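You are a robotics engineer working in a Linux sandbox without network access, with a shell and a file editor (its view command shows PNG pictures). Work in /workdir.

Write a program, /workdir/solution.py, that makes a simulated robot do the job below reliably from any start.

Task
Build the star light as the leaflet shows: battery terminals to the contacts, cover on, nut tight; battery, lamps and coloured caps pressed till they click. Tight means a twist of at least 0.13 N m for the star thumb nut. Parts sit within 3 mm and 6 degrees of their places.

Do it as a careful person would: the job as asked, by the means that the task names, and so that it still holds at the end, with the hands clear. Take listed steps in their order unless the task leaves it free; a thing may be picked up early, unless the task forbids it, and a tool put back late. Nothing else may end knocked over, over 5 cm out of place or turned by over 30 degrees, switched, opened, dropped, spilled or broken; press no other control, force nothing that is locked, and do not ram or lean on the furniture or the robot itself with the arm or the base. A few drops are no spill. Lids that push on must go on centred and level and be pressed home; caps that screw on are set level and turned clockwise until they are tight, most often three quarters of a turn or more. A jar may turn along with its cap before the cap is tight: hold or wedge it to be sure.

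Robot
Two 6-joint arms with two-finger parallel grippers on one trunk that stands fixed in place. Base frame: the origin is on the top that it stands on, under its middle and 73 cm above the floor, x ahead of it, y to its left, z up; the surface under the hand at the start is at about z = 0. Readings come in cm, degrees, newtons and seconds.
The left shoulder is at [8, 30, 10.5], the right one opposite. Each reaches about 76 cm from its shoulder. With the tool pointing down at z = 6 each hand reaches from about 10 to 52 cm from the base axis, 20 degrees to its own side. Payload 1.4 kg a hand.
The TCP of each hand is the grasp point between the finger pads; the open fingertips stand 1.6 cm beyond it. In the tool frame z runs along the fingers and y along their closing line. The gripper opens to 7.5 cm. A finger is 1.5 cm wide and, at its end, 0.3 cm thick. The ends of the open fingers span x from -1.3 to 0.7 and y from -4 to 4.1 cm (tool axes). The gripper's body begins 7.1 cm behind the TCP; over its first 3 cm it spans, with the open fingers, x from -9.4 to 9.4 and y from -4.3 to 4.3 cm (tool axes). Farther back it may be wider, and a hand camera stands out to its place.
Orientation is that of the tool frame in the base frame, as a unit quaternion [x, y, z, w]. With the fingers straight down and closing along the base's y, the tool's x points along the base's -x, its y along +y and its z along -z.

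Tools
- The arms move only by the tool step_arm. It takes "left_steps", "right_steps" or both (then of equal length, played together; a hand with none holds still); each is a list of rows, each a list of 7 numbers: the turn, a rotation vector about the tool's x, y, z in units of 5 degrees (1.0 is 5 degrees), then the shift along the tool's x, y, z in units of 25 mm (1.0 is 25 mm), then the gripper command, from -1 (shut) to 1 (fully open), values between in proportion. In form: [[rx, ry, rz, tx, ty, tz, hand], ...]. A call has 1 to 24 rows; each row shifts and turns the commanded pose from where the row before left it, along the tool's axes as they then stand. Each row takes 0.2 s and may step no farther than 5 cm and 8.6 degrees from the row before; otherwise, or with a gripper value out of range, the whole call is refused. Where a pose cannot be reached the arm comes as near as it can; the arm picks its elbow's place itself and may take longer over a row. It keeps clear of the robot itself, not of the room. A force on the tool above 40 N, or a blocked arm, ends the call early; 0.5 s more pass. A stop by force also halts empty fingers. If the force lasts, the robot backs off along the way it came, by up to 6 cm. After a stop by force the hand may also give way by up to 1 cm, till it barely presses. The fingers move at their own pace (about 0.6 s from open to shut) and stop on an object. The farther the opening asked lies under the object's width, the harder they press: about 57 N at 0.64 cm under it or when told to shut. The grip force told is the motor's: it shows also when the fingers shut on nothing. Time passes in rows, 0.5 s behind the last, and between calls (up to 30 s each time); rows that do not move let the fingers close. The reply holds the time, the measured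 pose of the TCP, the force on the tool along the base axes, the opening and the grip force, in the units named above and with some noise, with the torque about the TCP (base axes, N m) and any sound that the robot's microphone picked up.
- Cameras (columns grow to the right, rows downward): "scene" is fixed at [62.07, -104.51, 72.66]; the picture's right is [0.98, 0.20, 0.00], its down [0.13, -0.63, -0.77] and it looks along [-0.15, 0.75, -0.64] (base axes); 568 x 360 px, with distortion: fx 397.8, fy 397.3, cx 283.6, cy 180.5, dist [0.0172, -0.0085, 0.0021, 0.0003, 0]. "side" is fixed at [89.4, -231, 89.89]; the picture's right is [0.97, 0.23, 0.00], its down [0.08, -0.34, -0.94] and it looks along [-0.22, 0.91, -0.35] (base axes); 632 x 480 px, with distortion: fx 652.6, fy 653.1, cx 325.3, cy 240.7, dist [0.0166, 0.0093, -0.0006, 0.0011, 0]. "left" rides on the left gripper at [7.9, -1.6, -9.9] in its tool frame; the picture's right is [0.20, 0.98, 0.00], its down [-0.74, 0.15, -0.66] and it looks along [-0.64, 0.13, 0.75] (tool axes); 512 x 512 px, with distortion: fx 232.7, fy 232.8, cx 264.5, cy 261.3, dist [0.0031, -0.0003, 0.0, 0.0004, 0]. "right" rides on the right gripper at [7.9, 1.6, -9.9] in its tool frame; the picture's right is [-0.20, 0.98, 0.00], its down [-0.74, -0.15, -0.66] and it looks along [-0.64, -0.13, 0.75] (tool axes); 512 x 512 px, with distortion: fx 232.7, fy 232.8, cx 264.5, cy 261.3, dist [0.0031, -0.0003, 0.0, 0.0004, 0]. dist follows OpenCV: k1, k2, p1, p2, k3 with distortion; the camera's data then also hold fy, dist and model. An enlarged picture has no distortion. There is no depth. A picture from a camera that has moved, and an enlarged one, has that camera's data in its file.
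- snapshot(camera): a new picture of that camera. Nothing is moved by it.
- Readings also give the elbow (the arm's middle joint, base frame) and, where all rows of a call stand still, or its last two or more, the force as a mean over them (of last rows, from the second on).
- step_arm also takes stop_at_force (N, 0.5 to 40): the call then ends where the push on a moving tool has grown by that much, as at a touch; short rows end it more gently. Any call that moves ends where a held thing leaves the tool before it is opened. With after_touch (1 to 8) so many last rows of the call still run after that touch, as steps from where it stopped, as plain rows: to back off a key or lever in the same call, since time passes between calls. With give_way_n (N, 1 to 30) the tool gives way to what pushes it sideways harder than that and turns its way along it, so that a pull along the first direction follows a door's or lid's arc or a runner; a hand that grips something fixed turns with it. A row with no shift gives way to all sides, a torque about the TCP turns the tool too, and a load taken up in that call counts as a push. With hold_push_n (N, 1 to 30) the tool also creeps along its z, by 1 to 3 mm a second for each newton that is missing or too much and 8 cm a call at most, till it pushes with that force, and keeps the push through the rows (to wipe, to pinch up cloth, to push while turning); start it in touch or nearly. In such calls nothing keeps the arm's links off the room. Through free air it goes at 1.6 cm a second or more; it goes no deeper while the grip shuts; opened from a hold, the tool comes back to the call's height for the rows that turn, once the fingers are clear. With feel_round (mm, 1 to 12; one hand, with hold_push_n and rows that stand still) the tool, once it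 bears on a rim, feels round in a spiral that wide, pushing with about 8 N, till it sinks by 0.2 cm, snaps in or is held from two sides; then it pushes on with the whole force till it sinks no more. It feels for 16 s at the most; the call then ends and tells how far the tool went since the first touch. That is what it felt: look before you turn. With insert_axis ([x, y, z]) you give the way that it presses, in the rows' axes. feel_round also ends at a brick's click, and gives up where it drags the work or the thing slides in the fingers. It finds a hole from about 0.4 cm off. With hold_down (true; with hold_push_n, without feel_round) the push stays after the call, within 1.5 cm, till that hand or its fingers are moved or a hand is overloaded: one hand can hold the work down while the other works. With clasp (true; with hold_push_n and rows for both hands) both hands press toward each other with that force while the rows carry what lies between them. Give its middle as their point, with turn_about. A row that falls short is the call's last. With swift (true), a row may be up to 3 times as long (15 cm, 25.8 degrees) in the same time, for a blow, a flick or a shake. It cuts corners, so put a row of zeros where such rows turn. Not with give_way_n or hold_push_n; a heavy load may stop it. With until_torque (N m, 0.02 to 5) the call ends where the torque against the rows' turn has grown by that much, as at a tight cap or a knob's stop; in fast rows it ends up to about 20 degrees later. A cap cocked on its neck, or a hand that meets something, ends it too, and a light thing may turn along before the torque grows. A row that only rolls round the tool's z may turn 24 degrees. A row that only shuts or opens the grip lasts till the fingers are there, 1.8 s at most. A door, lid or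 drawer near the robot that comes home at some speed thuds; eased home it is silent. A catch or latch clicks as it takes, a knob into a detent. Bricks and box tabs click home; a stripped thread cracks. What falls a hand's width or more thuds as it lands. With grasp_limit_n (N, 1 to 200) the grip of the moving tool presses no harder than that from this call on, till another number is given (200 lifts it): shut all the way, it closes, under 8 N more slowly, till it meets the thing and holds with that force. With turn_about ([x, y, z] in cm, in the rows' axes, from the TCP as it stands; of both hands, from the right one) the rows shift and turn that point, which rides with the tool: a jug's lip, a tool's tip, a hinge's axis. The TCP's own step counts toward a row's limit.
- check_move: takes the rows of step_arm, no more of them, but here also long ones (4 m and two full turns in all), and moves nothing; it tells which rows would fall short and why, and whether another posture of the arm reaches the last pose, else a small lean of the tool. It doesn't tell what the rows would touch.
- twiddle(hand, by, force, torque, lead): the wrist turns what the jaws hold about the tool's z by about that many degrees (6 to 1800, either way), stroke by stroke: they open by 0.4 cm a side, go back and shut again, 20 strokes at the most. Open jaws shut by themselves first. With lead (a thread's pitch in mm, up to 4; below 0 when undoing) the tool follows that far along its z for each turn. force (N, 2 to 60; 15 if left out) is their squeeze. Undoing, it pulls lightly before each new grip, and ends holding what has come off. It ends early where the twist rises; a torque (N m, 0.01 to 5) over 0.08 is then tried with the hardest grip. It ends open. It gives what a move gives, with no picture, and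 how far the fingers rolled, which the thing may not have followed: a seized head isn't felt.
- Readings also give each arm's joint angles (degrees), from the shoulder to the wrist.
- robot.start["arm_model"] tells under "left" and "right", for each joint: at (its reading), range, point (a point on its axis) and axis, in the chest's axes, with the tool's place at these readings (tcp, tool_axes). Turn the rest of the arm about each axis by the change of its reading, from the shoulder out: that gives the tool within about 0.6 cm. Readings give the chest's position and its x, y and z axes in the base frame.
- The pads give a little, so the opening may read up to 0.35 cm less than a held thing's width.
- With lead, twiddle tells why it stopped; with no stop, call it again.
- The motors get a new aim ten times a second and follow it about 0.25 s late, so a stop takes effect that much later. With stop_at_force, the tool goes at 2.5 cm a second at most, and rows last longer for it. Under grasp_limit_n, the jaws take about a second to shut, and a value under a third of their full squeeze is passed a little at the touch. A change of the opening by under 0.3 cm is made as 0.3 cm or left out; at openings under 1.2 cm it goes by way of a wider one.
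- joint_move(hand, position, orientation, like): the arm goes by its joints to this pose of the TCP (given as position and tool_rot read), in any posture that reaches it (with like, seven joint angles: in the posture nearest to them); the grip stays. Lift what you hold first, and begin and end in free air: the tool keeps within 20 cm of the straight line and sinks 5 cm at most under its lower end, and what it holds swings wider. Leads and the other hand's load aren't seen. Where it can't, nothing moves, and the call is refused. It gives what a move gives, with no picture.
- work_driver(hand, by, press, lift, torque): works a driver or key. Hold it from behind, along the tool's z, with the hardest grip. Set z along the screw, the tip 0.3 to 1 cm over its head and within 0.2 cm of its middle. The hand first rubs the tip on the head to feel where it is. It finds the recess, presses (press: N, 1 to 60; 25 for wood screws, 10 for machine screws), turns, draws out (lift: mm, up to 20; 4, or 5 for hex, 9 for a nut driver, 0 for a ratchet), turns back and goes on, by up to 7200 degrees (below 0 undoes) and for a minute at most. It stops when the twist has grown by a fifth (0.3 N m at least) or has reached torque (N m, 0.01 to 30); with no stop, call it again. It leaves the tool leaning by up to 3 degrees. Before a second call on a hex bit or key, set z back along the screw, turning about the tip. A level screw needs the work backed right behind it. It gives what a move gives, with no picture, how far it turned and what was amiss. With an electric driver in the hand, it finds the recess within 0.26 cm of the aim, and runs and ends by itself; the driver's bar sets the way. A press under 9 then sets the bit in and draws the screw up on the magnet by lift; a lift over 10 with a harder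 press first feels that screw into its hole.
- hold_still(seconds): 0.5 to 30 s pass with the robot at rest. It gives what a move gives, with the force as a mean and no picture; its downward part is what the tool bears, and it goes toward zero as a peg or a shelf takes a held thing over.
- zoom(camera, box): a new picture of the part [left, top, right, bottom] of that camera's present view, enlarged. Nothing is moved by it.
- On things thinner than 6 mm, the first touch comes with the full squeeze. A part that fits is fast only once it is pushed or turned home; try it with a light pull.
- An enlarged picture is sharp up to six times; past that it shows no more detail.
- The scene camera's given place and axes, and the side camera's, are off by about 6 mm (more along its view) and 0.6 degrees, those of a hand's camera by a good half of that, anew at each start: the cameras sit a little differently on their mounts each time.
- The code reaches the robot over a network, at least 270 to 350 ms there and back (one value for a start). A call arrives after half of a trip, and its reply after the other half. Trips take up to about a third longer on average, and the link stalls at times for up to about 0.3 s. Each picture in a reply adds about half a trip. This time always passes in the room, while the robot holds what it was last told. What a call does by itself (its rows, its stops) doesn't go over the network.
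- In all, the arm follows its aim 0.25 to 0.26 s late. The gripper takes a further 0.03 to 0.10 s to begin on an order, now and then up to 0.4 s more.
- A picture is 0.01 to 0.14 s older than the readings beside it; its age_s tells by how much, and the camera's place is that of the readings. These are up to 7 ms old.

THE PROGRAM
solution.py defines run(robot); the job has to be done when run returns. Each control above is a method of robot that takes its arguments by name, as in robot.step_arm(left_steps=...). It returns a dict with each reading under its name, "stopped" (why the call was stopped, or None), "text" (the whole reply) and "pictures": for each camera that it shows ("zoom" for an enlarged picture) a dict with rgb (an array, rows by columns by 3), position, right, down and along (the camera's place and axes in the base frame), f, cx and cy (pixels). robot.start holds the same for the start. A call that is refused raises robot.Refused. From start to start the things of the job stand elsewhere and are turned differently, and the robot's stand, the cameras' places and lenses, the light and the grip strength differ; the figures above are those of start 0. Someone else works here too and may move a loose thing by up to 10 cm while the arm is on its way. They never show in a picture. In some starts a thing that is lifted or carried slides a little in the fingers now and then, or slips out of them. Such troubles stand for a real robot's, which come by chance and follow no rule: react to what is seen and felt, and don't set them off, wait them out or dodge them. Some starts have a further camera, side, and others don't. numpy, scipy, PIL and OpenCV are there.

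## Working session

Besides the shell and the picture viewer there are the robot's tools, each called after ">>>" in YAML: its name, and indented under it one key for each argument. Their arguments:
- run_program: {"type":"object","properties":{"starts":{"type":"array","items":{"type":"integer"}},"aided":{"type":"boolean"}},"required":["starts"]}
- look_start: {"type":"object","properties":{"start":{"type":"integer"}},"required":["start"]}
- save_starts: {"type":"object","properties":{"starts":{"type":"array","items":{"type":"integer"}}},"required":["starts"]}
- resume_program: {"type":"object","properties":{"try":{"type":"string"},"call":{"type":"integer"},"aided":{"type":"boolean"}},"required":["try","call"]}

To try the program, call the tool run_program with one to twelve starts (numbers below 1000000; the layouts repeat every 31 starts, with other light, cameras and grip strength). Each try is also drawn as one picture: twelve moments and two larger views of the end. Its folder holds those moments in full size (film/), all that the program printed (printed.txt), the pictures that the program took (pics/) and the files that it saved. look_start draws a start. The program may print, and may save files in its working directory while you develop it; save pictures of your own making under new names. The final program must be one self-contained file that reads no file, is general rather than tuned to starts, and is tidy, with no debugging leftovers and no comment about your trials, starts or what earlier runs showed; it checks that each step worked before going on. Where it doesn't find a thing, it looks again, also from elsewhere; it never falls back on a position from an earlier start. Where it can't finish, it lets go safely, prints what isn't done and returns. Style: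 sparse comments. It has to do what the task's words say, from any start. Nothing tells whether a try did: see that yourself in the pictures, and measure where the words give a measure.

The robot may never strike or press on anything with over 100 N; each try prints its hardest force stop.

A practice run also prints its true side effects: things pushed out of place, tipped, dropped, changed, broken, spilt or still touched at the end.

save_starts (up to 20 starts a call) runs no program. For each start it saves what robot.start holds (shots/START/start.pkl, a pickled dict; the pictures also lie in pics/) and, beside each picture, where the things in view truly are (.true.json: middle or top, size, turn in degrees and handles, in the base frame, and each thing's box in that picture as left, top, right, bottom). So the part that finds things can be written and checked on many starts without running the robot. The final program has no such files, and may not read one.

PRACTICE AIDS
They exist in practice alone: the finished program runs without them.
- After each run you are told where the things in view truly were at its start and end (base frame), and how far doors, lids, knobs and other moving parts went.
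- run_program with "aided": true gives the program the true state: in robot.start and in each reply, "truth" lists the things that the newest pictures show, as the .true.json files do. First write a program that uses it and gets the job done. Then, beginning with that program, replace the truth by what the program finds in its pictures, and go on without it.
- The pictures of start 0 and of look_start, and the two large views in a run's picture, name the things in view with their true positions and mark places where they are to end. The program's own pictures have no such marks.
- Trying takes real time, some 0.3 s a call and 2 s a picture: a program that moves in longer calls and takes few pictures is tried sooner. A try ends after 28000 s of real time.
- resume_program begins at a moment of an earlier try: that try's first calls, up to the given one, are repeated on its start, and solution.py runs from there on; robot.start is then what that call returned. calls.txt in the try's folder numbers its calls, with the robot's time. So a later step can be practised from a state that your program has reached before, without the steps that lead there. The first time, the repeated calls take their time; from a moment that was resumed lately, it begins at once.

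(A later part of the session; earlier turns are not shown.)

```bash
cd /workdir && wc -l src/*.py dev/*.py && cat src/a_geometry.py src/b_models.py
```

```text
   144 src/a_geometry.py
   137 src/b_models.py
   231 src/c_vision.py
    85 src/d_space.py
   157 src/e_arm.py
    58 src/f_parts.py
   138 src/g_bench.py
    24 dev/ba.py
   962 dev/core.py
    58 dev/kin.py
    65 dev/lib.py
    22 dev/lib2.py
    13 dev/t1.py
     5 dev/t10.py
    20 dev/t11.py
    11 dev/t12.py
    19 dev/t13.py
    10 dev/t14.py
    15 dev/t15.py
    10 dev/t16.py
    26 dev/t17.py
    14 dev/t2.py
    14 dev/t3.py
    30 dev/t4.py
    22 dev/t5.py
    20 dev/t6.py
    14 dev/t7.py
    11 dev/t8.py
    17 dev/t9.py
    56 dev/util.py
   122 dev/vis0.py
  2530 total
"""Builds the star light: battery, cover, nut, lamps, caps. Units: cm, degrees, newtons."""
import os

for _name in ("OMP_NUM_THREADS", "OPENBLAS_NUM_THREADS"):
    os.environ.setdefault(_name, "1")

import copy
import itertools
from functools import cached_property

import cv2
import numpy as np
from scipy.ndimage import gaussian_filter1d
from scipy.optimize import least_squares
from scipy.spatial import ConvexHull
from scipy.spatial.transform import Rotation

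DEG = np.pi / 180
X, Y, Z = np.eye(3)


# ---------------------------------------------------------------- geometry

def rot(axis, angle):
    vec = np.asarray(axis, float) * np.asarray(angle, float)[..., None] * DEG
    size, K = np.linalg.norm(vec, axis=-1)[..., None, None], np.cross(np.eye(3), vec[..., None, :])
    return np.eye(3) + np.sinc(size / np.pi) * K + 0.5 * np.sinc(size / (2 * np.pi)) ** 2 * (K @ K)


def pose(R=np.eye(3), p=(0, 0, 0)):
    R, p = np.asarray(R, float), np.asarray(p, float)
    T = np.zeros(np.broadcast_shapes(R.shape[:-2], p.shape[:-1]) + (4, 4))
    T[..., :3, :3], T[..., :3, 3], T[..., 3, 3] = R, p, 1
    return T


def shift(x=0.0, y=0.0, z=0.0):
    return pose(p=(x, y, z))


def inv(T):
    R = np.swapaxes(T[..., :3, :3], -1, -2)
    return pose(R, -(R @ T[..., :3, 3:])[..., 0])


def apply(T, points):
    points = np.asarray(points, float)
    if points.ndim == 1:
        return T[..., :3, :3] @ points + T[..., :3, 3]
    return points @ np.swapaxes(T[..., :3, :3], -1, -2) + T[..., None, :3, 3]


def twist(x):
    return pose(rot(x[3:6], 1.0), x[:3])


def untwist(T):
    turn = Rotation.from_matrix(T[..., :3, :3].reshape(-1, 3, 3)).as_rotvec() / DEG
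    return np.concatenate([T[..., :3, 3], turn.reshape(T.shape[:-2] + (3,))], -1)


def unit(v):
    v = np.asarray(v, float)
    return v / np.maximum(np.linalg.norm(v, axis=-1, keepdims=True), 1e-9)


def norm(v):
    return np.linalg.norm(v, axis=-1)


def angle_between(a, b):
    return np.arccos(np.clip((unit(a) * unit(b)).sum(-1), -1, 1)) / DEG


def heading(v):
    return np.arctan2(v[..., 1], v[..., 0]) / DEG


def swing(a, b):
    """The shortest rotation that takes direction a to direction b."""
    return rot(unit(np.cross(a, b)), angle_between(a, b))


def blend(A, B, t):
    turn = untwist(inv(A) @ B)[3:]
    t = np.asarray(t, float)
    return pose(A[:3, :3] @ rot(turn, t), A[:3, 3] + t[..., None] * (B[:3, 3] - A[:3, 3]))


def grid(*axes):
    return np.array(list(itertools.product(*axes)), float).T


# -------------------------------------------------------------- kinematics

UPPER, FORE, BEND, WRIST = 26.4, 25.224, 13.76, 7.4
TOOL = np.array([4.4, 0, 16.63])
LOW = np.array([-140, -85, 17, -86, 18, -115.0])
HIGH = np.array([165, 112, 170, 86, 162, 115.0])


def forward(base, q):
    """Tool pose, and the places of elbow, wrist pitch joint, wrist motor and wrist centre."""
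    q = np.moveaxis(np.asarray(q, float), -1, 0)
    A = rot(Z, q[0])
    elbow = base + 2 * A[..., 0] + UPPER * (A @ rot(Y, q[1]))[..., 2]
    pitch = elbow + FORE * (A @ rot(Y, q[1] + q[2] - BEND))[..., 2]
    B = A @ rot(Y, q[1] + q[2] + q[3])
    centre = pitch + WRIST * B[..., 2]
    R = B @ rot(X, q[4] - 90) @ rot(Z, q[5])
    return pose(R, centre + R @ TOOL), np.stack([elbow, pitch, centre - 5.5 * B[..., 0], centre], -2)


def inverse(base, T, stretch=False):
    """Joint angles of a tool pose; out of reach they are NaN, or with `stretch` the nearest."""
    R = T[..., :3, :3]
    w = T[..., :3, 3] - R @ TOOL - base
    yaw = heading(w)
    M = rot(Z, -yaw) @ R
    pitch = np.arctan2(M[..., 0, 2], M[..., 2, 2]) / DEG % 360
    M = rot(Y, -pitch) @ M
    side = np.arctan2(-M[..., 1, 2], M[..., 2, 2]) / DEG
    roll = heading((rot(X, -side) @ M)[..., 0])
    r = np.hypot(w[..., 0], w[..., 1]) - 2 - WRIST * np.sin(pitch * DEG)
    h = w[..., 2] - WRIST * np.cos(pitch * DEG)
    c = (r * r + h * h - UPPER ** 2 - FORE ** 2) / (2 * UPPER * FORE)
    bend = np.arccos(np.clip(c, -1, 1) if stretch else np.where(np.abs(c) <= 1, c, np.nan))
    shoulder = (np.arctan2(r, h) - np.arctan2(FORE * np.sin(bend), UPPER + FORE * np.cos(bend))) / DEG
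    elbow = bend / DEG + BEND
    return np.stack([yaw, shoulder, elbow, pitch - shoulder - elbow, side + 90, roll], -1)


def leeway(q):
    return np.nan_to_num(np.minimum(q - LOW, HIGH - q).min(-1), nan=-99.0)


def bent(q, flex):
    """True joint angles from the motors': an offset each, and a sag with the hand's lever about the joint."""
    upper, fore, pitch, side = (a * DEG for a in (q[..., 1], q[..., 1] + q[..., 2] - BEND, q[..., 1:4].sum(-1),
                                                  q[..., 4] - 90))
    hand = (WRIST + 4 * np.cos(side)) * np.sin(pitch)
    elbow = FORE * np.sin(fore) + hand
    levers = 0 * hand, UPPER * np.sin(upper) + elbow - 35, elbow - 28, hand, 4 * np.sin(side) * np.cos(pitch), 0 * hand
    return q + flex[0] + flex[1] * np.stack(levers, -1)
# ------------------------------------------------------------------ models

GOLD, WHITE, GREY, BLACK = (190, 150, 55), (215, 210, 200), (135, 135, 135), (50, 50, 50)
MAT, WOOD, METAL, CREAM = (115, 125, 128), (225, 185, 120), (150, 148, 145), (205, 200, 160)
TEAL, NAVY, BAND, BRASS = (55, 150, 140), (35, 95, 135), (190, 165, 60), (180, 135, 45)
CAP_COLOURS = {"red": (205, 45, 40), "green": (65, 155, 60), "yellow": (225, 190, 45),
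               "blue": (55, 110, 190), "pink": (225, 125, 160)}

# The kit's frame lies under the star's middle, x towards the stud, y away from the label.
BOARD_TOP, FLOOR, WALL_TOP, SOCKET_TOP, STUD_TOP = 0.9, 2.35, 3.02, 3.52, 5.7
STUD_X, SOCKET_RING = 2.8, 8.83
# The leaflet's view from above: direction of each colour's socket.
SOCKETS = {"red": 90, "green": 18, "yellow": -54, "blue": -126, "pink": 162}


class Solid:
    """A convex piece of one colour; traced pieces give edges to fit on."""

    def __init__(self, points, colour, traced=True):
        self.points, self.colour, self.traced = np.array(points, float), colour, traced
        hull = ConvexHull(self.points)
        self.planes = np.unique(hull.equations.round(6), axis=0)
        edges = np.array([(*np.delete(corners, k), i, j)
                          for i, corners in enumerate(hull.simplices) for k, j in enumerate(hull.neighbors[i])
                          if j > i and hull.equations[i, :3] @ hull.equations[j, :3] < 0.9999])
        self.ends, self.sides = edges[:, :2], hull.equations[edges[:, 2:]]
        self.middle = self.points.mean(0)
        self.radius = norm(self.points - self.middle).max()


class Body:
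    def __init__(self, solids, T=np.eye(4)):
        self.solids, self.T = solids, T

    @property
    def p(self):
        return self.T[:3, 3]

    @cached_property
    def points(self):
        return np.vstack([s.points for s in self.solids])

    def at(self, T):
        return Body(self.solids, T)


def box(x0, x1, y0, y1, z0, z1):
    return grid((x0, x1), (y0, y1), (z0, z1)).T


def lathe(profile, at=(0, 0), sides=24):
    a = np.arange(sides) * 2 * np.pi / sides
    return np.vstack([np.c_[at[0] + r * np.cos(a), at[1] + r * np.sin(a), np.full(sides, z)] for r, z in profile])


def polar(radius, angle):
    return radius * np.array([np.cos(angle * DEG), np.sin(angle * DEG)])


def kit_solids():
    rim = [polar(7.93 if k % 2 else 15.85, 90 + 36 * k) for k in range(10)]
    solids = []
    for k, a in enumerate(rim):
        b = rim[k - 1]
        n = 0.154 * unit((b - a)[::-1] * (1, -1))
        solids.append(Solid([(*(e + s * n), z) for e in (a, b) for s in (1, -1) for z in (BOARD_TOP, WALL_TOP)], GOLD))
        if k % 2 == 0:
            kite = (a, b, rim[k + 1], (0, 0))
            solids.append(Solid([(*e, z) for e in kite for z in (BOARD_TOP, FLOOR)], WHITE, False))
    for angle in SOCKETS.values():
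        ring = [(1.566, FLOOR), (1.566, SOCKET_TOP - 0.15), (1.42, SOCKET_TOP)]
        solids.append(Solid(lathe(ring, polar(SOCKET_RING, angle)), GREY))
    for piece in ((-3.7, 1.82, 1.365, 1.61), (-3.7, 1.82, -1.61, -1.365), (1.58, 1.82, -1.61, 1.61)):
        solids.append(Solid(box(*piece, FLOOR, 2.72), BLACK))
    return solids + [
        Solid(box(-3.7, -3.4, -1.78, 1.78, FLOOR, 3.7), None, False),
        Solid(box(-1.4, 1.4, -7.32, -5.83, FLOOR, FLOOR + 0.1), BLACK),
        Solid(lathe([(0.245, FLOOR), (0.245, STUD_TOP - 0.2), (0.15, STUD_TOP)], (STUD_X, 0), 12), (165, 165, 165)),
        Solid(box(-33.5, 33.5, -14.7, 16.85, 0.8, BOARD_TOP), MAT),
        Solid(box(-33.75, 33.75, -14.9, 17.05, 0, 0.8), (170, 130, 80), False),
        Solid(box(-33.4, -10.64, 10.86, 13.5, BOARD_TOP, 2.1), WOOD),
        Solid(box(-100, 61, -41, 39, -2, 0), WOOD, False)]


PRM = dict(lamp=[0.5, -0.49, 0.785, 0.56, 0.67, 0.96, 0.46, 1.3, 0.25, 0.375, -1.47, 1.42],
           cap=[1.91, 1.0, 1.62, 1.66, 0.72, 2.28, -2.3, 1.62], nut=[1.178, 0.7, 0.277],
           battery=[-2.05, -1.13, 2.34, 1.26, 0.85, 0.65, 0.31, -2.4, -1.97, 1.15], cover=[4, 2, 1.15, 2.81, 0.355])


def lamp_solids():
    a = PRM['lamp']
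    return [Solid(lathe([(a[9], a[10]), (a[0], a[10] + 0.1), (a[0], a[1])]), METAL),
            Solid(lathe([(a[2], a[1]), (a[2], a[3])]), WHITE),
            Solid(lathe([(a[4], a[3]), (a[4], a[5]), (a[6], a[7]), (a[8], a[11])]), CREAM)]


def cap_solids(colour):
    a = PRM['cap']
    return [Solid(lathe([(a[0], a[6]), (a[0], a[1]), (a[2], a[3]), (a[4], a[5])]), colour),
            Solid(lathe([(a[7], a[6] - 0.02), (a[7], a[6] + 0.01)]), np.multiply(colour, 0.4))]


def nut_solids():
    a = PRM['nut']
    return [Solid(lathe([(a[0], -a[1]), (a[0], a[1])]), BRASS),
            Solid(lathe([(a[2], -a[1] - 0.01), (a[2], a[1] + 0.01)], sides=12), (55, 35, 15))]


def battery_solids():
    a = PRM['battery']
    studs = [Solid(lathe([(a[6], a[7]), (a[6], a[0])], (0, s * a[5]), 12)[:, ::-1], METAL) for s in (1, -1)]
    block = [box(a[0] + 0.1 * x, a[2] - 0.1 * x, 0.1 * y - a[3], a[3] - 0.1 * y, 0.1 * z - a[4], a[4] - 0.1 * z)
             for x, y, z in 1 - np.eye(3)]
    return [Solid(np.vstack(block), NAVY),
            Solid(box(a[8], a[1], -a[9], a[9], a[4] - 0.01, a[4] + 0.01), BAND)] + studs


def cover_solids():
    a = PRM['cover']
    return [Solid(box(-a[0], a[0], -a[1], a[1], -a[2], a[2]), TEAL),
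            Solid(lathe([(a[4], a[2] - 0.01), (a[4], a[2] + 0.01)], (a[3], 0), 12), (15, 45, 40))]


def finger_points(side, gap):
    """Corners of a finger's blade and of its root, in the tool's frame."""
    blade = [(0.45, 0, 1.6), (-0.55, 0, 1.6), (0.45, 0.3, 1.6), (-0.55, 0.3, 1.6), (0.55, 0.2, -3.4),
             (-5.0, 0.2, -3.4), (0.55, 1.9, -3.4), (-5.0, 1.9, -3.4)]
    root = blade[4:] + [(x, y, z) for x in (0.55, -9.5) for y in (0.4, 3.1) for z in (-5.1, -6.9)]
    return [(np.array(piece) + (0, gap / 2, 0)) * (1, side, 1) for piece in (blade, root)]


def hand_solids(gap):
    pieces = finger_points(1, gap) + finger_points(-1, gap) + [box(-9.5, 0.7, -4.5, 4.5, -14, -6.2)]
    return [Solid(piece, BLACK, False) for piece in pieces]


KIT = Body(kit_solids())
```

```bash
cd /workdir && cat src/c_vision.py src/d_space.py
```

```text
# ------------------------------------------------------------------ vision

OPPONENT = np.array([[0.2, 0.2, 0.2], [0.8, -0.8, 0], [0.5, 0.5, -1]], np.float32)
UNKNOWN = (140, 135, 125)


def camera_pose(picture):
    axes = np.c_[picture["right"], picture["down"], picture["along"]]
    return pose(Rotation.from_matrix(axes).as_matrix(), picture["position"])


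class View:
    """An undistorted picture with its camera's pose and the hand that is in its way."""

    def __init__(self, picture):
        self.T, self.f, self.hand = camera_pose(picture), float(picture["f"]), []
        self.centre = np.array([picture["cx"], picture["cy"]], float) - 0.5
        self.rgb = np.ascontiguousarray(picture["rgb"][..., :3])
        if picture.get("dist") is not None:
            ideal = np.array([[self.f, 0, self.centre[0]], [0, self.f, self.centre[1]], [0, 0, 1]])
            real = ideal * [[1, 1, 1], [1, picture.get("fy", self.f) / self.f, 1], [1, 1, 1]]
            self.rgb = cv2.undistort(self.rgb, real, np.array(picture["dist"], float), None, ideal)
        self.size = np.array(self.rgb.shape[1::-1])

    @cached_property
    def features(self):
        return self.rgb.astype(np.float32) @ OPPONENT.T

    def move(self, T):
        self.T, self.hand = T @ self.T, [body.at(T @ body.T) for body in self.hand]

    def crop(self, point, span, scale):
        """The part round a point, `span` cm wide, at no more than `scale` pixels a cm."""
        shrink, view = min(1.0, scale / abs(self.scale(point))), copy.copy(self)
        half = span * abs(self.scale(point)) / 2
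        low, high = (np.clip(self.project(point) + s * half, 0, self.size).astype(int) for s in (-1, 1))
        if (high - low).min() < 12:
            return None
        vars(view).pop("features", None)
        view.rgb = cv2.resize(self.rgb[low[1]:high[1], low[0]:high[0]], None, fx=shrink, fy=shrink,
                              interpolation=cv2.INTER_AREA)
        view.f, view.centre = self.f * shrink, (self.centre - low + 0.5) * shrink - 0.5
        view.size = np.array(view.rgb.shape[1::-1])
        return view

    def onto(self, pixels, height):
        """Where the rays through some pixels meet a level plane."""
        rays = self.rays(np.atleast_2d(pixels))
        return self.T[:3, 3] + rays * ((height - self.T[2, 3]) / np.minimum(rays[:, 2], -1e-3))[:, None]

    def project(self, points):
        local = apply(inv(self.T), points)
        return local[..., :2] / np.maximum(local[..., 2:], 1e-3) * self.f + self.centre

    def rays(self, pixels):
        return np.c_[(pixels - self.centre) / self.f, np.ones(len(pixels))] @ self.T[:3, :3].T

    def inside(self, pixels, border=3):
        return ((pixels > border) & (pixels < self.size - 1 - border)).all(-1)

    def scale(self, point):
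        return self.f / apply(inv(self.T), point)[2]


def cast(bodies, origin, rays):
    """For each ray the first solid met (100 * body + solid, or -1), its colour and the depth."""
    depth, owner = np.full(len(rays), np.inf), np.full(len(rays), -1)
    colour = np.tile(np.array(UNKNOWN, float), (len(rays), 1))
    square = (rays * rays).sum(1)
    for b, body in enumerate(bodies):
        o, d = apply(inv(body.T), origin), rays @ body.T[:3, :3]
        for k, solid in enumerate(body.solids):
            m = solid.middle - o
            near = np.nonzero(m @ m - (d @ m) ** 2 / square < solid.radius ** 2)[0]
            if not len(near):
                continue
            slope = d[near] @ solid.planes[:, :3].T
            t = -(solid.planes[:, :3] @ o + solid.planes[:, 3]) / np.where(np.abs(slope) < 1e-9, 1e-9, slope)
            enter, leave = np.where(slope < 0, t, -np.inf).max(1), np.where(slope >= 0, t, np.inf).min(1)
            hit = (enter < leave) & (enter > 0) & (enter < depth[near])
            at = near[hit]
            depth[at], owner[at] = enter[hit], 100 * b + k
            colour[at] = np.nan if solid.colour is None else solid.colour
    return owner, colour, depth


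def outline(body, view, others, step):
    """Visible silhouette points of a body: places, picture normals, expected contrast, origin."""
    eye, ahead = apply(inv(body.T), view.T[:3, 3]), view.T[:3, 2] @ body.T[:3, :3]
    rows = [np.zeros((0, 9))]
    for k, solid in enumerate(body.solids):
        facing = solid.sides @ np.r_[eye, 1]
        ends = solid.ends[(facing[:, 0] * facing[:, 1] < 0) & ((solid.points - eye) @ ahead > 1)[solid.ends].any(1)]
        if not solid.traced or not len(ends):
            continue
        a, b = apply(body.T, solid.points)[ends.T]
        near, far = ((e - view.T[:3, 3]) @ view.T[:3, 2] for e in (a, b))
        length = np.minimum(norm(b - a) * view.f / np.maximum((near + far) / 2, 10), 2500)
        total = np.r_[0, np.cumsum(length)]
        along = np.arange(step / 2, total[-1], step)
        e = np.searchsorted(total, along) - 1
        t = ((along - total[e]) / length[e])[:, None]
        places = a[e] + t * (b - a)[e]
        out = np.cross(places - view.T[:3, 3], (b - a)[e])
        out *= np.sign((out * (places - apply(body.T, solid.middle))).sum(1))[:, None]
        rows.append(np.c_[places, unit((out @ view.T[:3, :3])[:, :2]), np.full(len(e), k), ends[e], t])
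    rows = np.vstack(rows)
    rows = rows[view.inside(view.project(rows[:, :3]))]
    pixels, normals, n = view.project(rows[:, :3]), rows[:, 3:5], len(rows)
    rays = view.rays(np.vstack([pixels - 1.2 * normals, pixels + 1.2 * normals]))
    owner, colour, depth = cast([body] + others + view.hand, view.T[:3, 3], rays)
    contrast = (colour[n:] - colour[:n]) @ OPPONENT.T
    seen = (owner[:n] == rows[:, 5]) & (np.nan_to_num(norm(contrast)) > 10)
    seen &= (owner[n:] < 100) | (depth[n:] > depth[:n] - 1)
    return rows[seen, :3], normals[seen], contrast[seen], rows[seen, 5:]


def edge_response(view, pixels, normals, contrast, reach, blur):
    """How well the picture shows the expected contrast at each offset along each normal."""
    offsets = np.arange(-reach - 3, reach + 4)[None, :, None]
    strip = 0
    for aside in (-1.2, 0, 1.2):
        at = ((pixels + aside * normals[:, ::-1] * (1, -1))[:, None] + offsets * normals[:, None]).astype(np.float32)
        strip = strip + cv2.remap(view.features, at[..., 0], at[..., 1], cv2.INTER_LINEAR,
                                  borderMode=cv2.BORDER_REPLICATE)
    slope = gaussian_filter1d(strip, blur, axis=1, order=1)[:, 3:-3] * blur
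    agreed = np.maximum((slope * unit(contrast)[:, None]).sum(2), 0)
    return agreed ** 3 / (norm(slope) + 1) ** 2 / np.clip(norm(contrast), 20, 60)[:, None]


def nearest_edges(response, reach):
    offsets, rows = np.arange(-reach, reach + 1), np.arange(len(response))
    peak = np.zeros(response.shape, bool)
    peak[:, 1:-1] = (response[:, 1:-1] >= response[:, :-2]) & (response[:, 1:-1] > response[:, 2:])
    merit = peak * np.minimum(response, 0.9) * np.exp(-1.1 * (offsets / reach) ** 2)
    j = np.clip(merit.argmax(1), 1, 2 * reach - 1)
    a, b, c = response[rows, j - 1], response[rows, j], response[rows, j + 1]
    found = offsets[j] + np.clip(0.5 * (a - c) / np.minimum(a - 2 * b + c, -1e-6), -0.5, 0.5)
    return found, np.where(peak[rows, j] & (b > 0.12), np.minimum(b / 0.45, 1), 0)


def edge_jacobian(view, places, normals, frame):
    local = apply(inv(view.T), places)
    pull = np.c_[normals, -(normals * local[:, :2]).sum(1) / local[:, 2]] * view.f / local[:, 2:]
    pull = pull @ view.T[:3, :3].T @ frame[:3, :3]
    return np.c_[pull, np.cross(apply(inv(frame), places), pull) * DEG]


class Fit:
    """Moves a body until its outline lies on the pictures' edges.

    sigma is the prior spread of the move in `frame`; slack that of each camera's own error.
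    Reaches of 10 px and more are searched at random, shorter ones solved by least squares.
    """

    def __init__(self, body, views, others, sigma, frame=None, reaches=(24, 12, 6, 4, 3), slack=0.0, step=5):
        frame = pose(p=body.p) if frame is None else frame
        self.T, self.support, self.count, self.information = body.T, 0.0, 0, np.zeros((6, 6))
        spread = np.r_[sigma, np.repeat([max(slack * abs(v.scale(body.p)), 1e-3) for v in views], 2)]
        x, rng = np.zeros(len(spread)), np.random.default_rng(0)
        for reach in reaches:
            rows, responses = [], []
            for k, view in enumerate(views):
                places, normals, contrast, _ = outline(body.at(self.T), view, others, step)
                if not len(places):
                    continue
                own = slice(6 + 2 * k, 8 + 2 * k)
                J = np.zeros((len(places), len(x)))
                J[:, :6], J[:, own] = edge_jacobian(view, places, normals, frame @ shift(*x[:3])), normals
                rows.append(J)
                responses.append(edge_response(view, view.project(places) + x[own], normals, contrast, reach,
                                               1 + reach / 24))
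            if sum(map(len, rows)) < 8:
                self.support = 0.0
                return
            J, response = np.vstack(rows), np.vstack(responses)
            if reach >= 10:
                x = x + self.search(J, response, reach, x, spread, rng)
            else:
                x = x + self.solve(J, response, reach, x, spread)
            self.T = frame @ twist(x) @ inv(frame) @ body.T
        self.move = x[:6]

    @staticmethod
    def search(J, response, reach, x, spread, rng):
        cover = np.linalg.inv(np.diag(spread ** -2.0) + J.T @ J / len(J) * (2.5 / reach) ** 2)
        mean, rows = np.zeros(len(x)), np.arange(len(J))
        for blur in np.array([1 / 6, 1 / 9, 1 / 14, 1 / 20]) * reach:
            merit = gaussian_filter1d(np.minimum(response, 0.6), max(blur, 0.8), axis=1) * max(blur, 1)
            merit[:, [0, -1]] = merit.mean()
            trials = mean + rng.standard_normal((700, len(x))) @ np.linalg.cholesky(cover).T
            score = merit[rows, np.clip(np.rint(trials @ J.T).astype(int) + reach, 0, 2 * reach)].mean(1)
            best = trials[np.argsort(0.004 * (((x + trials) / spread) ** 2).sum(1) - score)[:30]]
            mean, cover = best[:8].mean(0), np.cov(best.T) + 0.05 * cover
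        return mean

    def solve(self, J, response, reach, x, spread):
        found, strength = nearest_edges(response, reach)
        move, noise = np.zeros(len(x)), 1.5 * max(1.0, len(J) / 150) ** 0.5
        for _ in range(5):
            weight = strength / (1 + ((found - J @ move) / max(1.2, reach / 3)) ** 2) ** 2
            H = J.T @ (J * weight[:, None]) / noise ** 2
            move = np.linalg.solve(H + np.diag(spread ** -2.0), J.T @ (weight * found) / noise ** 2 - x / spread ** 2)
        self.support, self.count, self.information = weight.mean(), len(J), H[:6, :6]
        return move


def find_kit(view):
    """The kit's pose in the base frame and the fit's support, from one picture of the whole table."""
    xs, ys, around = np.arange(-50.0, 130), np.arange(-90.0, 90), np.arange(-42.0, 43)
    pixels = view.project(np.c_[grid(xs, ys).T, np.full(len(xs) * len(ys), 2.0)]).astype(np.float32)
    pixels = pixels.reshape(len(xs), len(ys), 2)
    weights = np.float32([2, 0.5, 0.5])
    top = cv2.remap(cv2.GaussianBlur(view.features * weights, (0, 0), 1), pixels[..., 0], pixels[..., 1],
                    cv2.INTER_LINEAR, borderMode=cv2.BORDER_REPLICATE)
    plan = np.c_[grid(around, around).T, np.full(len(around) ** 2, -1000.0)]
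    drawing = np.nan_to_num(cast([KIT], 1002 * Z, plan)[1], nan=60).astype(np.float32) @ OPPONENT.T * weights
    mask = ((np.abs(plan[:, 0]) < 37) & (np.abs(plan[:, 1]) < 19)).astype(np.float32)
    shape, middle, guesses = (len(around),) * 2, len(around) // 2, []
    for yaw in range(0, 360, 4):
        turn = cv2.getRotationMatrix2D((middle, middle), yaw, 1)
        match = cv2.matchTemplate(top, cv2.warpAffine(drawing.reshape(shape + (3,)), turn, shape),
                                  cv2.TM_CCOEFF_NORMED, mask=cv2.warpAffine(mask.reshape(shape), turn, shape))
        match = np.where(np.abs(match) < 1, match, 0)
        i, j = np.unravel_index(match.argmax(), match.shape)
        guesses.append((match[i, j], pose(rot(Z, yaw), (xs[i + middle], ys[j + middle], 0))))
    guesses.sort(key=lambda guess: -guess[0])
    fits = [Fit(KIT.at(T), [view], [], [2, 2, 0.3, 0.3, 0.3, 4], reaches=(12, 6, 4, 3), step=3)
            for _, T in guesses[:10]]
    best = max(fits, key=lambda fit: fit.support)
    return best.T, best.support
# -------------------------------------------------------------- free space

CELL, CORNER, CELLS = 0.2, np.array([-70.0, -70.0]), np.array([700, 600])
# Room kept free behind the board for the leaflet and the things that stand beside it.
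KEEP_OUT = Body([Solid(np.vstack([box(-5, 45, 19.5, 50, 0, 0.1), box(-5, 45, 29.5, 50, 32, 32.1)]), None, False),
                 Solid(box(-37, -16, 24, 50, 0, 15.5), None, False),
                 Solid(box(-16, -5, 24.5, 50, 0, 9.5), None, False)])
# The robot's mast and the arms' feet, in the base frame.
STAND = Body([Solid(lathe([(4.7, 0), (4.7, 3.6)]), GREY, False),
              Solid(np.vstack([lathe([(3.3, 0), (3.3, 9)]), lathe([(2.5, 45)], (-10, 0))]), BLACK, False)]
             + [Solid(piece + (6, y, 0), BLACK, False) for y in (30, -30)
                for piece in (box(-4, 4, -10.2, 10.2, 0, 1), lathe([(5, 0), (5, 16)]))])


def stamp(heights, body):
    back = inv(body.T)
    for solid in body.solids:
        corners = (apply(body.T, solid.points)[:, :2] - CORNER) / CELL
        low, high = (np.clip(c, 0, CELLS).astype(int) for c in (corners.min(0), corners.max(0) + 2))
        xs, ys = ((np.arange(low[k], high[k]) * CELL + CORNER[k]).astype(np.float32) for k in (0, 1))
        top, bottom = (np.full((len(xs), len(ys)), v, np.float32) for v in (np.inf, -np.inf))
        for a, b, c, d in (solid.planes @ back).astype(np.float32):
            level = -(a * xs[:, None] + b * ys + d) / (c if abs(c) > 1e-4 else 1e-4)
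            top, bottom = (top, np.maximum(bottom, level)) if c < -1e-4 else (np.minimum(top, level), bottom)
        patch = heights[low[0]:high[0], low[1]:high[1]]
        patch[:] = np.where(top >= bottom, np.maximum(patch, top), patch)
    return heights


def lookup(heights, points):
    cells = np.rint((np.nan_to_num(points[..., :2]) - CORNER) / CELL).astype(int)
    return heights[np.clip(cells[..., 0], 0, CELLS[0] - 1), np.clip(cells[..., 1], 0, CELLS[1] - 1)]


def skin(points, spacing):
    """Points spread over the convex hull of some corners, the corners among them."""
    corners = np.asarray(points, float)
    cloud = [corners]
    for a, b, c in corners[ConvexHull(corners).simplices]:
        n = int(max(norm(b - a), norm(c - a), norm(c - b)) / spacing * 2) + 1
        u, v = grid(range(n + 1), range(n + 1)) / n
        cloud.append((a + u[:, None] * (b - a) + v[:, None] * (c - a))[u + v <= 1.001])
    cloud = np.vstack(cloud)
    first = np.unique(np.rint(cloud / spacing), axis=0, return_index=True)[1]
    return np.vstack([corners, cloud[first[first >= len(corners)]]])


BLADE, ROOT = (skin(piece, spacing) for piece, spacing in zip(finger_points(1, 0), (0.45, 1.4)))
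HOUSING = np.vstack([skin(piece, 1.8) for piece in (
    box(-9.5, 0.7, -4.4, 4.4, -9, -6.9), lathe([(3.4, -18), (3.4, -9)], (-4.4, 0), 8),
    box(6.5, 9.4, 0.1, 3.2, -11.5, -8.4), [*box(7, 8, 1, 2, -11, -10), *box(-2, -1, 0.5, 1.5, -16, -14)])])


def both_fingers(points, gap):
    points = points + (0, gap / 2, 0)
    return np.vstack([points, points * (1, -1, 1)])


class Space:
    """A height map of all that stands on the table; the hand has to stay above it."""

    def __init__(self, ground, bodies):
        self.heights, self.layers = ground.copy(), {}
        for body in bodies:
            stamp(self.heights, body)

    def room(self, points, margin):
        """The least height of each set of points over what lies within the margin of them."""
        size = 2 * int(round(margin / CELL)) + 1
        if size not in self.layers:
            shape = cv2.MORPH_ELLIPSE if size < 20 else cv2.MORPH_RECT
            self.layers[size] = cv2.dilate(self.heights, cv2.getStructuringElement(shape, (size, size)))
        return (points[..., 2] - lookup(self.layers[size], points)).min(-1)

    def hand_room(self, T, gaps, margin):
        rooms = [self.room(apply(T, HOUSING), margin + 0.8) - 0.25]
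        for gap in gaps:
            rooms.append(self.room(apply(T, both_fingers(BLADE, gap)), margin))
            rooms.append(self.room(apply(T, both_fingers(ROOT, gap)), margin + 0.6) - 0.2)
        return np.min(rooms, 0)

    def link_room(self, joints):
        share = np.linspace(0, 1, 6)[:, None]
        forearm = joints[..., :1, :] * (1 - share) + joints[..., 1:2, :] * share
        return self.room(np.concatenate([forearm, joints[..., 2:, :]], -2), 4.4) - 4.5
```

```bash
cd /workdir && cat src/e_arm.py src/f_parts.py
```

```text
# --------------------------------------------------------------------- arm

FULL_OPEN = 7.5


class Arm:
    """One arm. Its poses and joint angles are the true ones, in the kit's frame, as far as calibrated."""

    def __init__(self, robot, side):
        self.robot, self.side, self.reply = robot, side, robot.start
        self.base = np.array([6, 30 if side == "left" else -30, 10.5])
        self.told_mount = inv(self.told) @ camera_pose(robot.start["pictures"][side])
        self.kit, self.mount, self.flex = np.eye(4), self.told_mount, np.zeros((2, 6))
        self.opening, self.heard = self.width, ""

    def reading(self, name):
        return np.array(self.reply[f"{self.side}_{name}"], float)

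    @property
    def told(self):
        return pose(Rotation.from_quat(self.reading("tool_rot")).as_matrix(), self.reading("position"))

    @property
    def width(self):
        return float(self.reading("grip_width"))

    @property
    def q(self):
        return self.true_joints(self.told)

    @property
    def T(self):
        return self.tool(self.q)

    def true_joints(self, told):
        return bent(inverse(self.base, told, stretch=True), self.flex)

    def motor_joints(self, q):
        guess = 2 * q - bent(q, self.flex)
        return guess + q - bent(guess, self.flex)

    def tool(self, q):
        return inv(self.kit) @ forward(self.base, q)[0]

    def links(self, q):
        return apply(inv(self.kit), forward(self.base, q)[1])

    def joints(self, T):
        return inverse(self.base, self.kit @ T)

    def leeway(self, q):
        return leeway(2 * q - bent(q, self.flex))

    def line(self, A, B):
        return self.joints(blend(A, B, np.linspace(0, 1, int(norm(B[:3, 3] - A[:3, 3]) / 0.5) + 3)))

    def call(self, control, **arguments):
        self.reply = getattr(self.robot, control)(**arguments)
        self.heard += " ".join(str(value) for key, value in self.reply.items() if "sound" in key or "heard" in key)
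        return self.reply.get("stopped")

    def send(self, steps, **options):
        """Plays steps (shift and turn in the tool's axes); returns why they were stopped, if they were."""
        grip = float(np.clip(2 * self.opening / FULL_OPEN - 1, -1, 1))
        rows = [[*map(float, np.r_[step[3:] / 5, step[:3] / 2.5]), grip] for step in np.asarray(steps, float)]
        for first in range(0, len(rows), 24):
            if stopped := self.call("step_arm", **{f"{self.side}_steps": rows[first:first + 24]}, **options):
                return stopped
        return None

    def follow(self, path, speed=4.4, **options):
        """Follows a path of joint angles from where the arm is, easing in and out; speed in cm a row."""
        path = self.motor_joints(np.vstack([self.q, path]))
        poses = forward(self.base, path)[0]
        steps = untwist(inv(poses[:-1]) @ poses[1:])
        time = np.r_[0, np.cumsum(np.maximum(norm(steps[:, :3]) / speed, norm(steps[:, 3:]) / 7.8) + 1e-6)]
        n = int(np.ceil(time[-1] + min(time[-1], 1.7)))
        pace = np.minimum(np.minimum(np.arange(1, n + 1), np.arange(n, 0, -1)) / 2.5, 1)
        marks = np.r_[0, np.cumsum(pace)] / pace.sum() * time[-1]
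        poses = forward(self.base, np.array([np.interp(marks, time, a) for a in path.T]).T)[0]
        return self.send(untwist(inv(poses[:-1]) @ poses[1:]), **options)

    def go(self, T, speed=2.0, **options):
        path = self.line(self.T, T)
        if np.isnan(path[-1]).any():
            return "out of reach"
        return self.follow(path[~np.isnan(path).any(1)], speed, **options)

    def settle(self, T, within=0.05, tries=3):
        """Takes out what the soft joints leave of the way to a pose."""
        for _ in range(tries):
            error = untwist(inv(self.T) @ T)
            if norm(error[:3]) < within and norm(error[3:]) < 12 * within or self.go(T):
                break

    def set_opening(self, opening, **options):
        self.opening = opening
        return self.send(np.zeros((1, 6)), **options)

    def view(self, picture):
        view = View(picture)
        view.told = view.T @ inv(self.told_mount)
        tool = self.tool(self.true_joints(view.told))
        view.T, view.hand = tool @ self.mount, [Body(hand_solids(self.width), tool)]
        return view

    def snapshot(self):
        return self.view(self.robot.snapshot(camera=self.side)["pictures"][self.side])

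    def zoom(self, point, span):
        """An enlarged picture of about `span` cm round a point."""
        whole = self.robot.start["pictures"][self.side]
        local = apply(inv(self.T @ self.mount), point)
        size, depth = np.array(whole["rgb"].shape[1::-1]), max(local[2], 1.0)
        half = np.clip(whole["f"] * span / depth / 2, size.min() / 12, size.min() / 2)
        middle = np.clip(local[:2] / depth * whole["f"] + (whole["cx"], whole["cy"]), half, size - half)
        corners = [int(c) for c in np.r_[middle - half, middle - half] + np.array([0, 0, 2, 2]) * int(half)]
        return self.view(self.robot.zoom(camera=self.side, box=corners)["pictures"]["zoom"])


class Calibration:
    """Finds the joints' offsets and sag, the camera's mount and the kit's pose from pictures of the kit."""

    SAG = np.array([0, 0.01, 0.011, 0.036, 0.04, 0])
    SPREAD = np.r_[1.5, 1, 1.5, 2.5, 2.5, 2, SAG / 2 + 1e-4, [0.5] * 3, [0.4] * 3, 3, 3, 0.5, 0.6, 0.6, 3]
    NOISE = np.array([0.06] * 3 + [0.13] * 3)

    def __init__(self, arm, kit):
        self.arm, self.sights, self.x = arm, [], np.zeros(24)
        self.first = arm.kit = pose(rot(Z, heading(kit[:3, 0])), (*kit[:2, 3], 0))

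    def add(self, view, others=()):
        """Learns from a picture if it shows enough of the kit, and corrects that picture's pose."""
        if len(self.sights) < 3:
            sigma, reaches = [1, 1, 1, 3, 3, 3], (60, 40, 24, 12, 6, 4, 3)
        else:
            sigma, reaches = [0.25] * 3 + [0.5] * 3, (12, 6, 4, 3)
        fit = Fit(KIT, [view], list(others), sigma, view.T, reaches)
        if fit.support < 0.45 or fit.count < 120:
            return False
        cover = np.linalg.inv(fit.information + 1e-3 * np.eye(6)) + np.diag(self.NOISE ** 2)
        told = inverse(self.arm.base, view.told, stretch=True)
        self.sights.append((told, inv(fit.T) @ view.T, np.linalg.cholesky(np.linalg.inv(cover))))
        self.x = least_squares(self.errors, self.x, loss="soft_l1", f_scale=2).x
        self.arm.flex, self.arm.mount, self.arm.kit = self.unpack(self.x)
        view.move(inv(fit.T))
        return True

    def unpack(self, x):
        x = x * self.SPREAD
        return (x[:6], self.SAG + x[6:12]), self.arm.told_mount @ twist(x[12:18]), self.first @ twist(x[18:])

    def errors(self, x):
        flex, mount, kit = self.unpack(x)
        told, seen, weights = (np.array(column) for column in zip(*self.sights))
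        errors = untwist(inv(forward(self.arm.base, bent(told, flex))[0] @ mount) @ kit @ seen)
        return np.r_[np.einsum("ni,nij->nj", errors, weights).ravel(), x]
# ------------------------------------------------------------------- parts

class Kind:
    """A sort of part: its shape, and the turns about level axes in which it can lie."""

    def __init__(self, name, solids, rests, is_round=True):
        self.name, self.shape, self.is_round = name, Body(solids), is_round
        self.rests = [rot(axis, angle) for axis, angle in rests]
        self.skin = np.vstack([skin(solid.points, 0.5) for solid in solids])
        self.radius = norm(self.shape.points).max()

    def lying(self, R, xy, level):
        return pose(R, (*xy, level - (self.shape.points @ R[2]).min()))


LAMP = Kind("lamp", lamp_solids(), [(Y, 90)])
NUT = Kind("nut", nut_solids(), [(Y, 0), (Y, 90)])
BATTERY = Kind("battery", battery_solids(), [(X, 0), (X, 90), (X, -90)], False)
COVER = Kind("cover", cover_solids(), [(X, 0)], False)
CAPS = {name: Kind(f"{name} cap", cap_solids(colour), [(Y, 90), (Y, 0), (Y, 180)])
        for name, colour in CAP_COLOURS.items()}


class Part:
    def __init__(self, kind):
        self.kind, self.body, self.in_hand, self.fitted = kind, None, None, False


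def terrain(ground, xy, radius):
    """The usual height under a disc, and whether there is a step in it."""
    a = np.arange(24) * 2.4
    heights = lookup(ground, xy + radius * np.sqrt(np.arange(24) / 23)[:, None] * np.c_[np.cos(a), np.sin(a)])
    return float(np.median(heights)), np.ptp(heights) > 0.3


def refit(kind, T, views, others, ground, reaches=(12, 6, 4, 3), spread=0.5, turn=12.0, scale=22):
    """Fits a part that lies on the ground near the pose T."""
    views = [crop for view in views if (crop := view.crop(T[:3, 3], 2 * kind.radius + 5, scale))]
    level, step = terrain(ground, T[:2, 3], kind.radius * 0.9)
    lean = 12.0 if step else 0.7
    return Fit(kind.shape.at(T), views, others, [spread, spread, 0.3 if step else 0.04, lean, lean, turn],
               reaches=reaches, slack=0.06, step=4)


def identify(kind, view, point, others, ground):
    """The best of all ways in which a part may lie where the view shows a point."""
    scale, pixel, fits = 50 / kind.radius ** 0.8 / 1.6, view.project(point), []
    for R in kind.rests:
        upright = kind.is_round and abs(R[2, 2]) > 0.9
        height = kind.lying(R, (0, 0), 0)[2, 3]
        level = terrain(ground, point[:2], kind.radius / 2)[0]
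        xy = view.onto(pixel, level + height)[0, :2]
        for yaw in [0] if upright else range(0, 360, 30):
            T = kind.lying(rot(Z, yaw) @ R, xy, level)
            fits.append(refit(kind, T, [view], others, ground, (20, 10, 5, 3), 0.25 * kind.radius + 0.2, 15, scale))
    fits.sort(key=lambda fit: -fit.support)
    fits = [refit(kind, fit.T, [view], others, ground, (10, 5, 4, 3), 0.2, 6, 1.5 * scale) for fit in fits[:5]]
    return sorted(fits, key=lambda fit: -fit.support)
```

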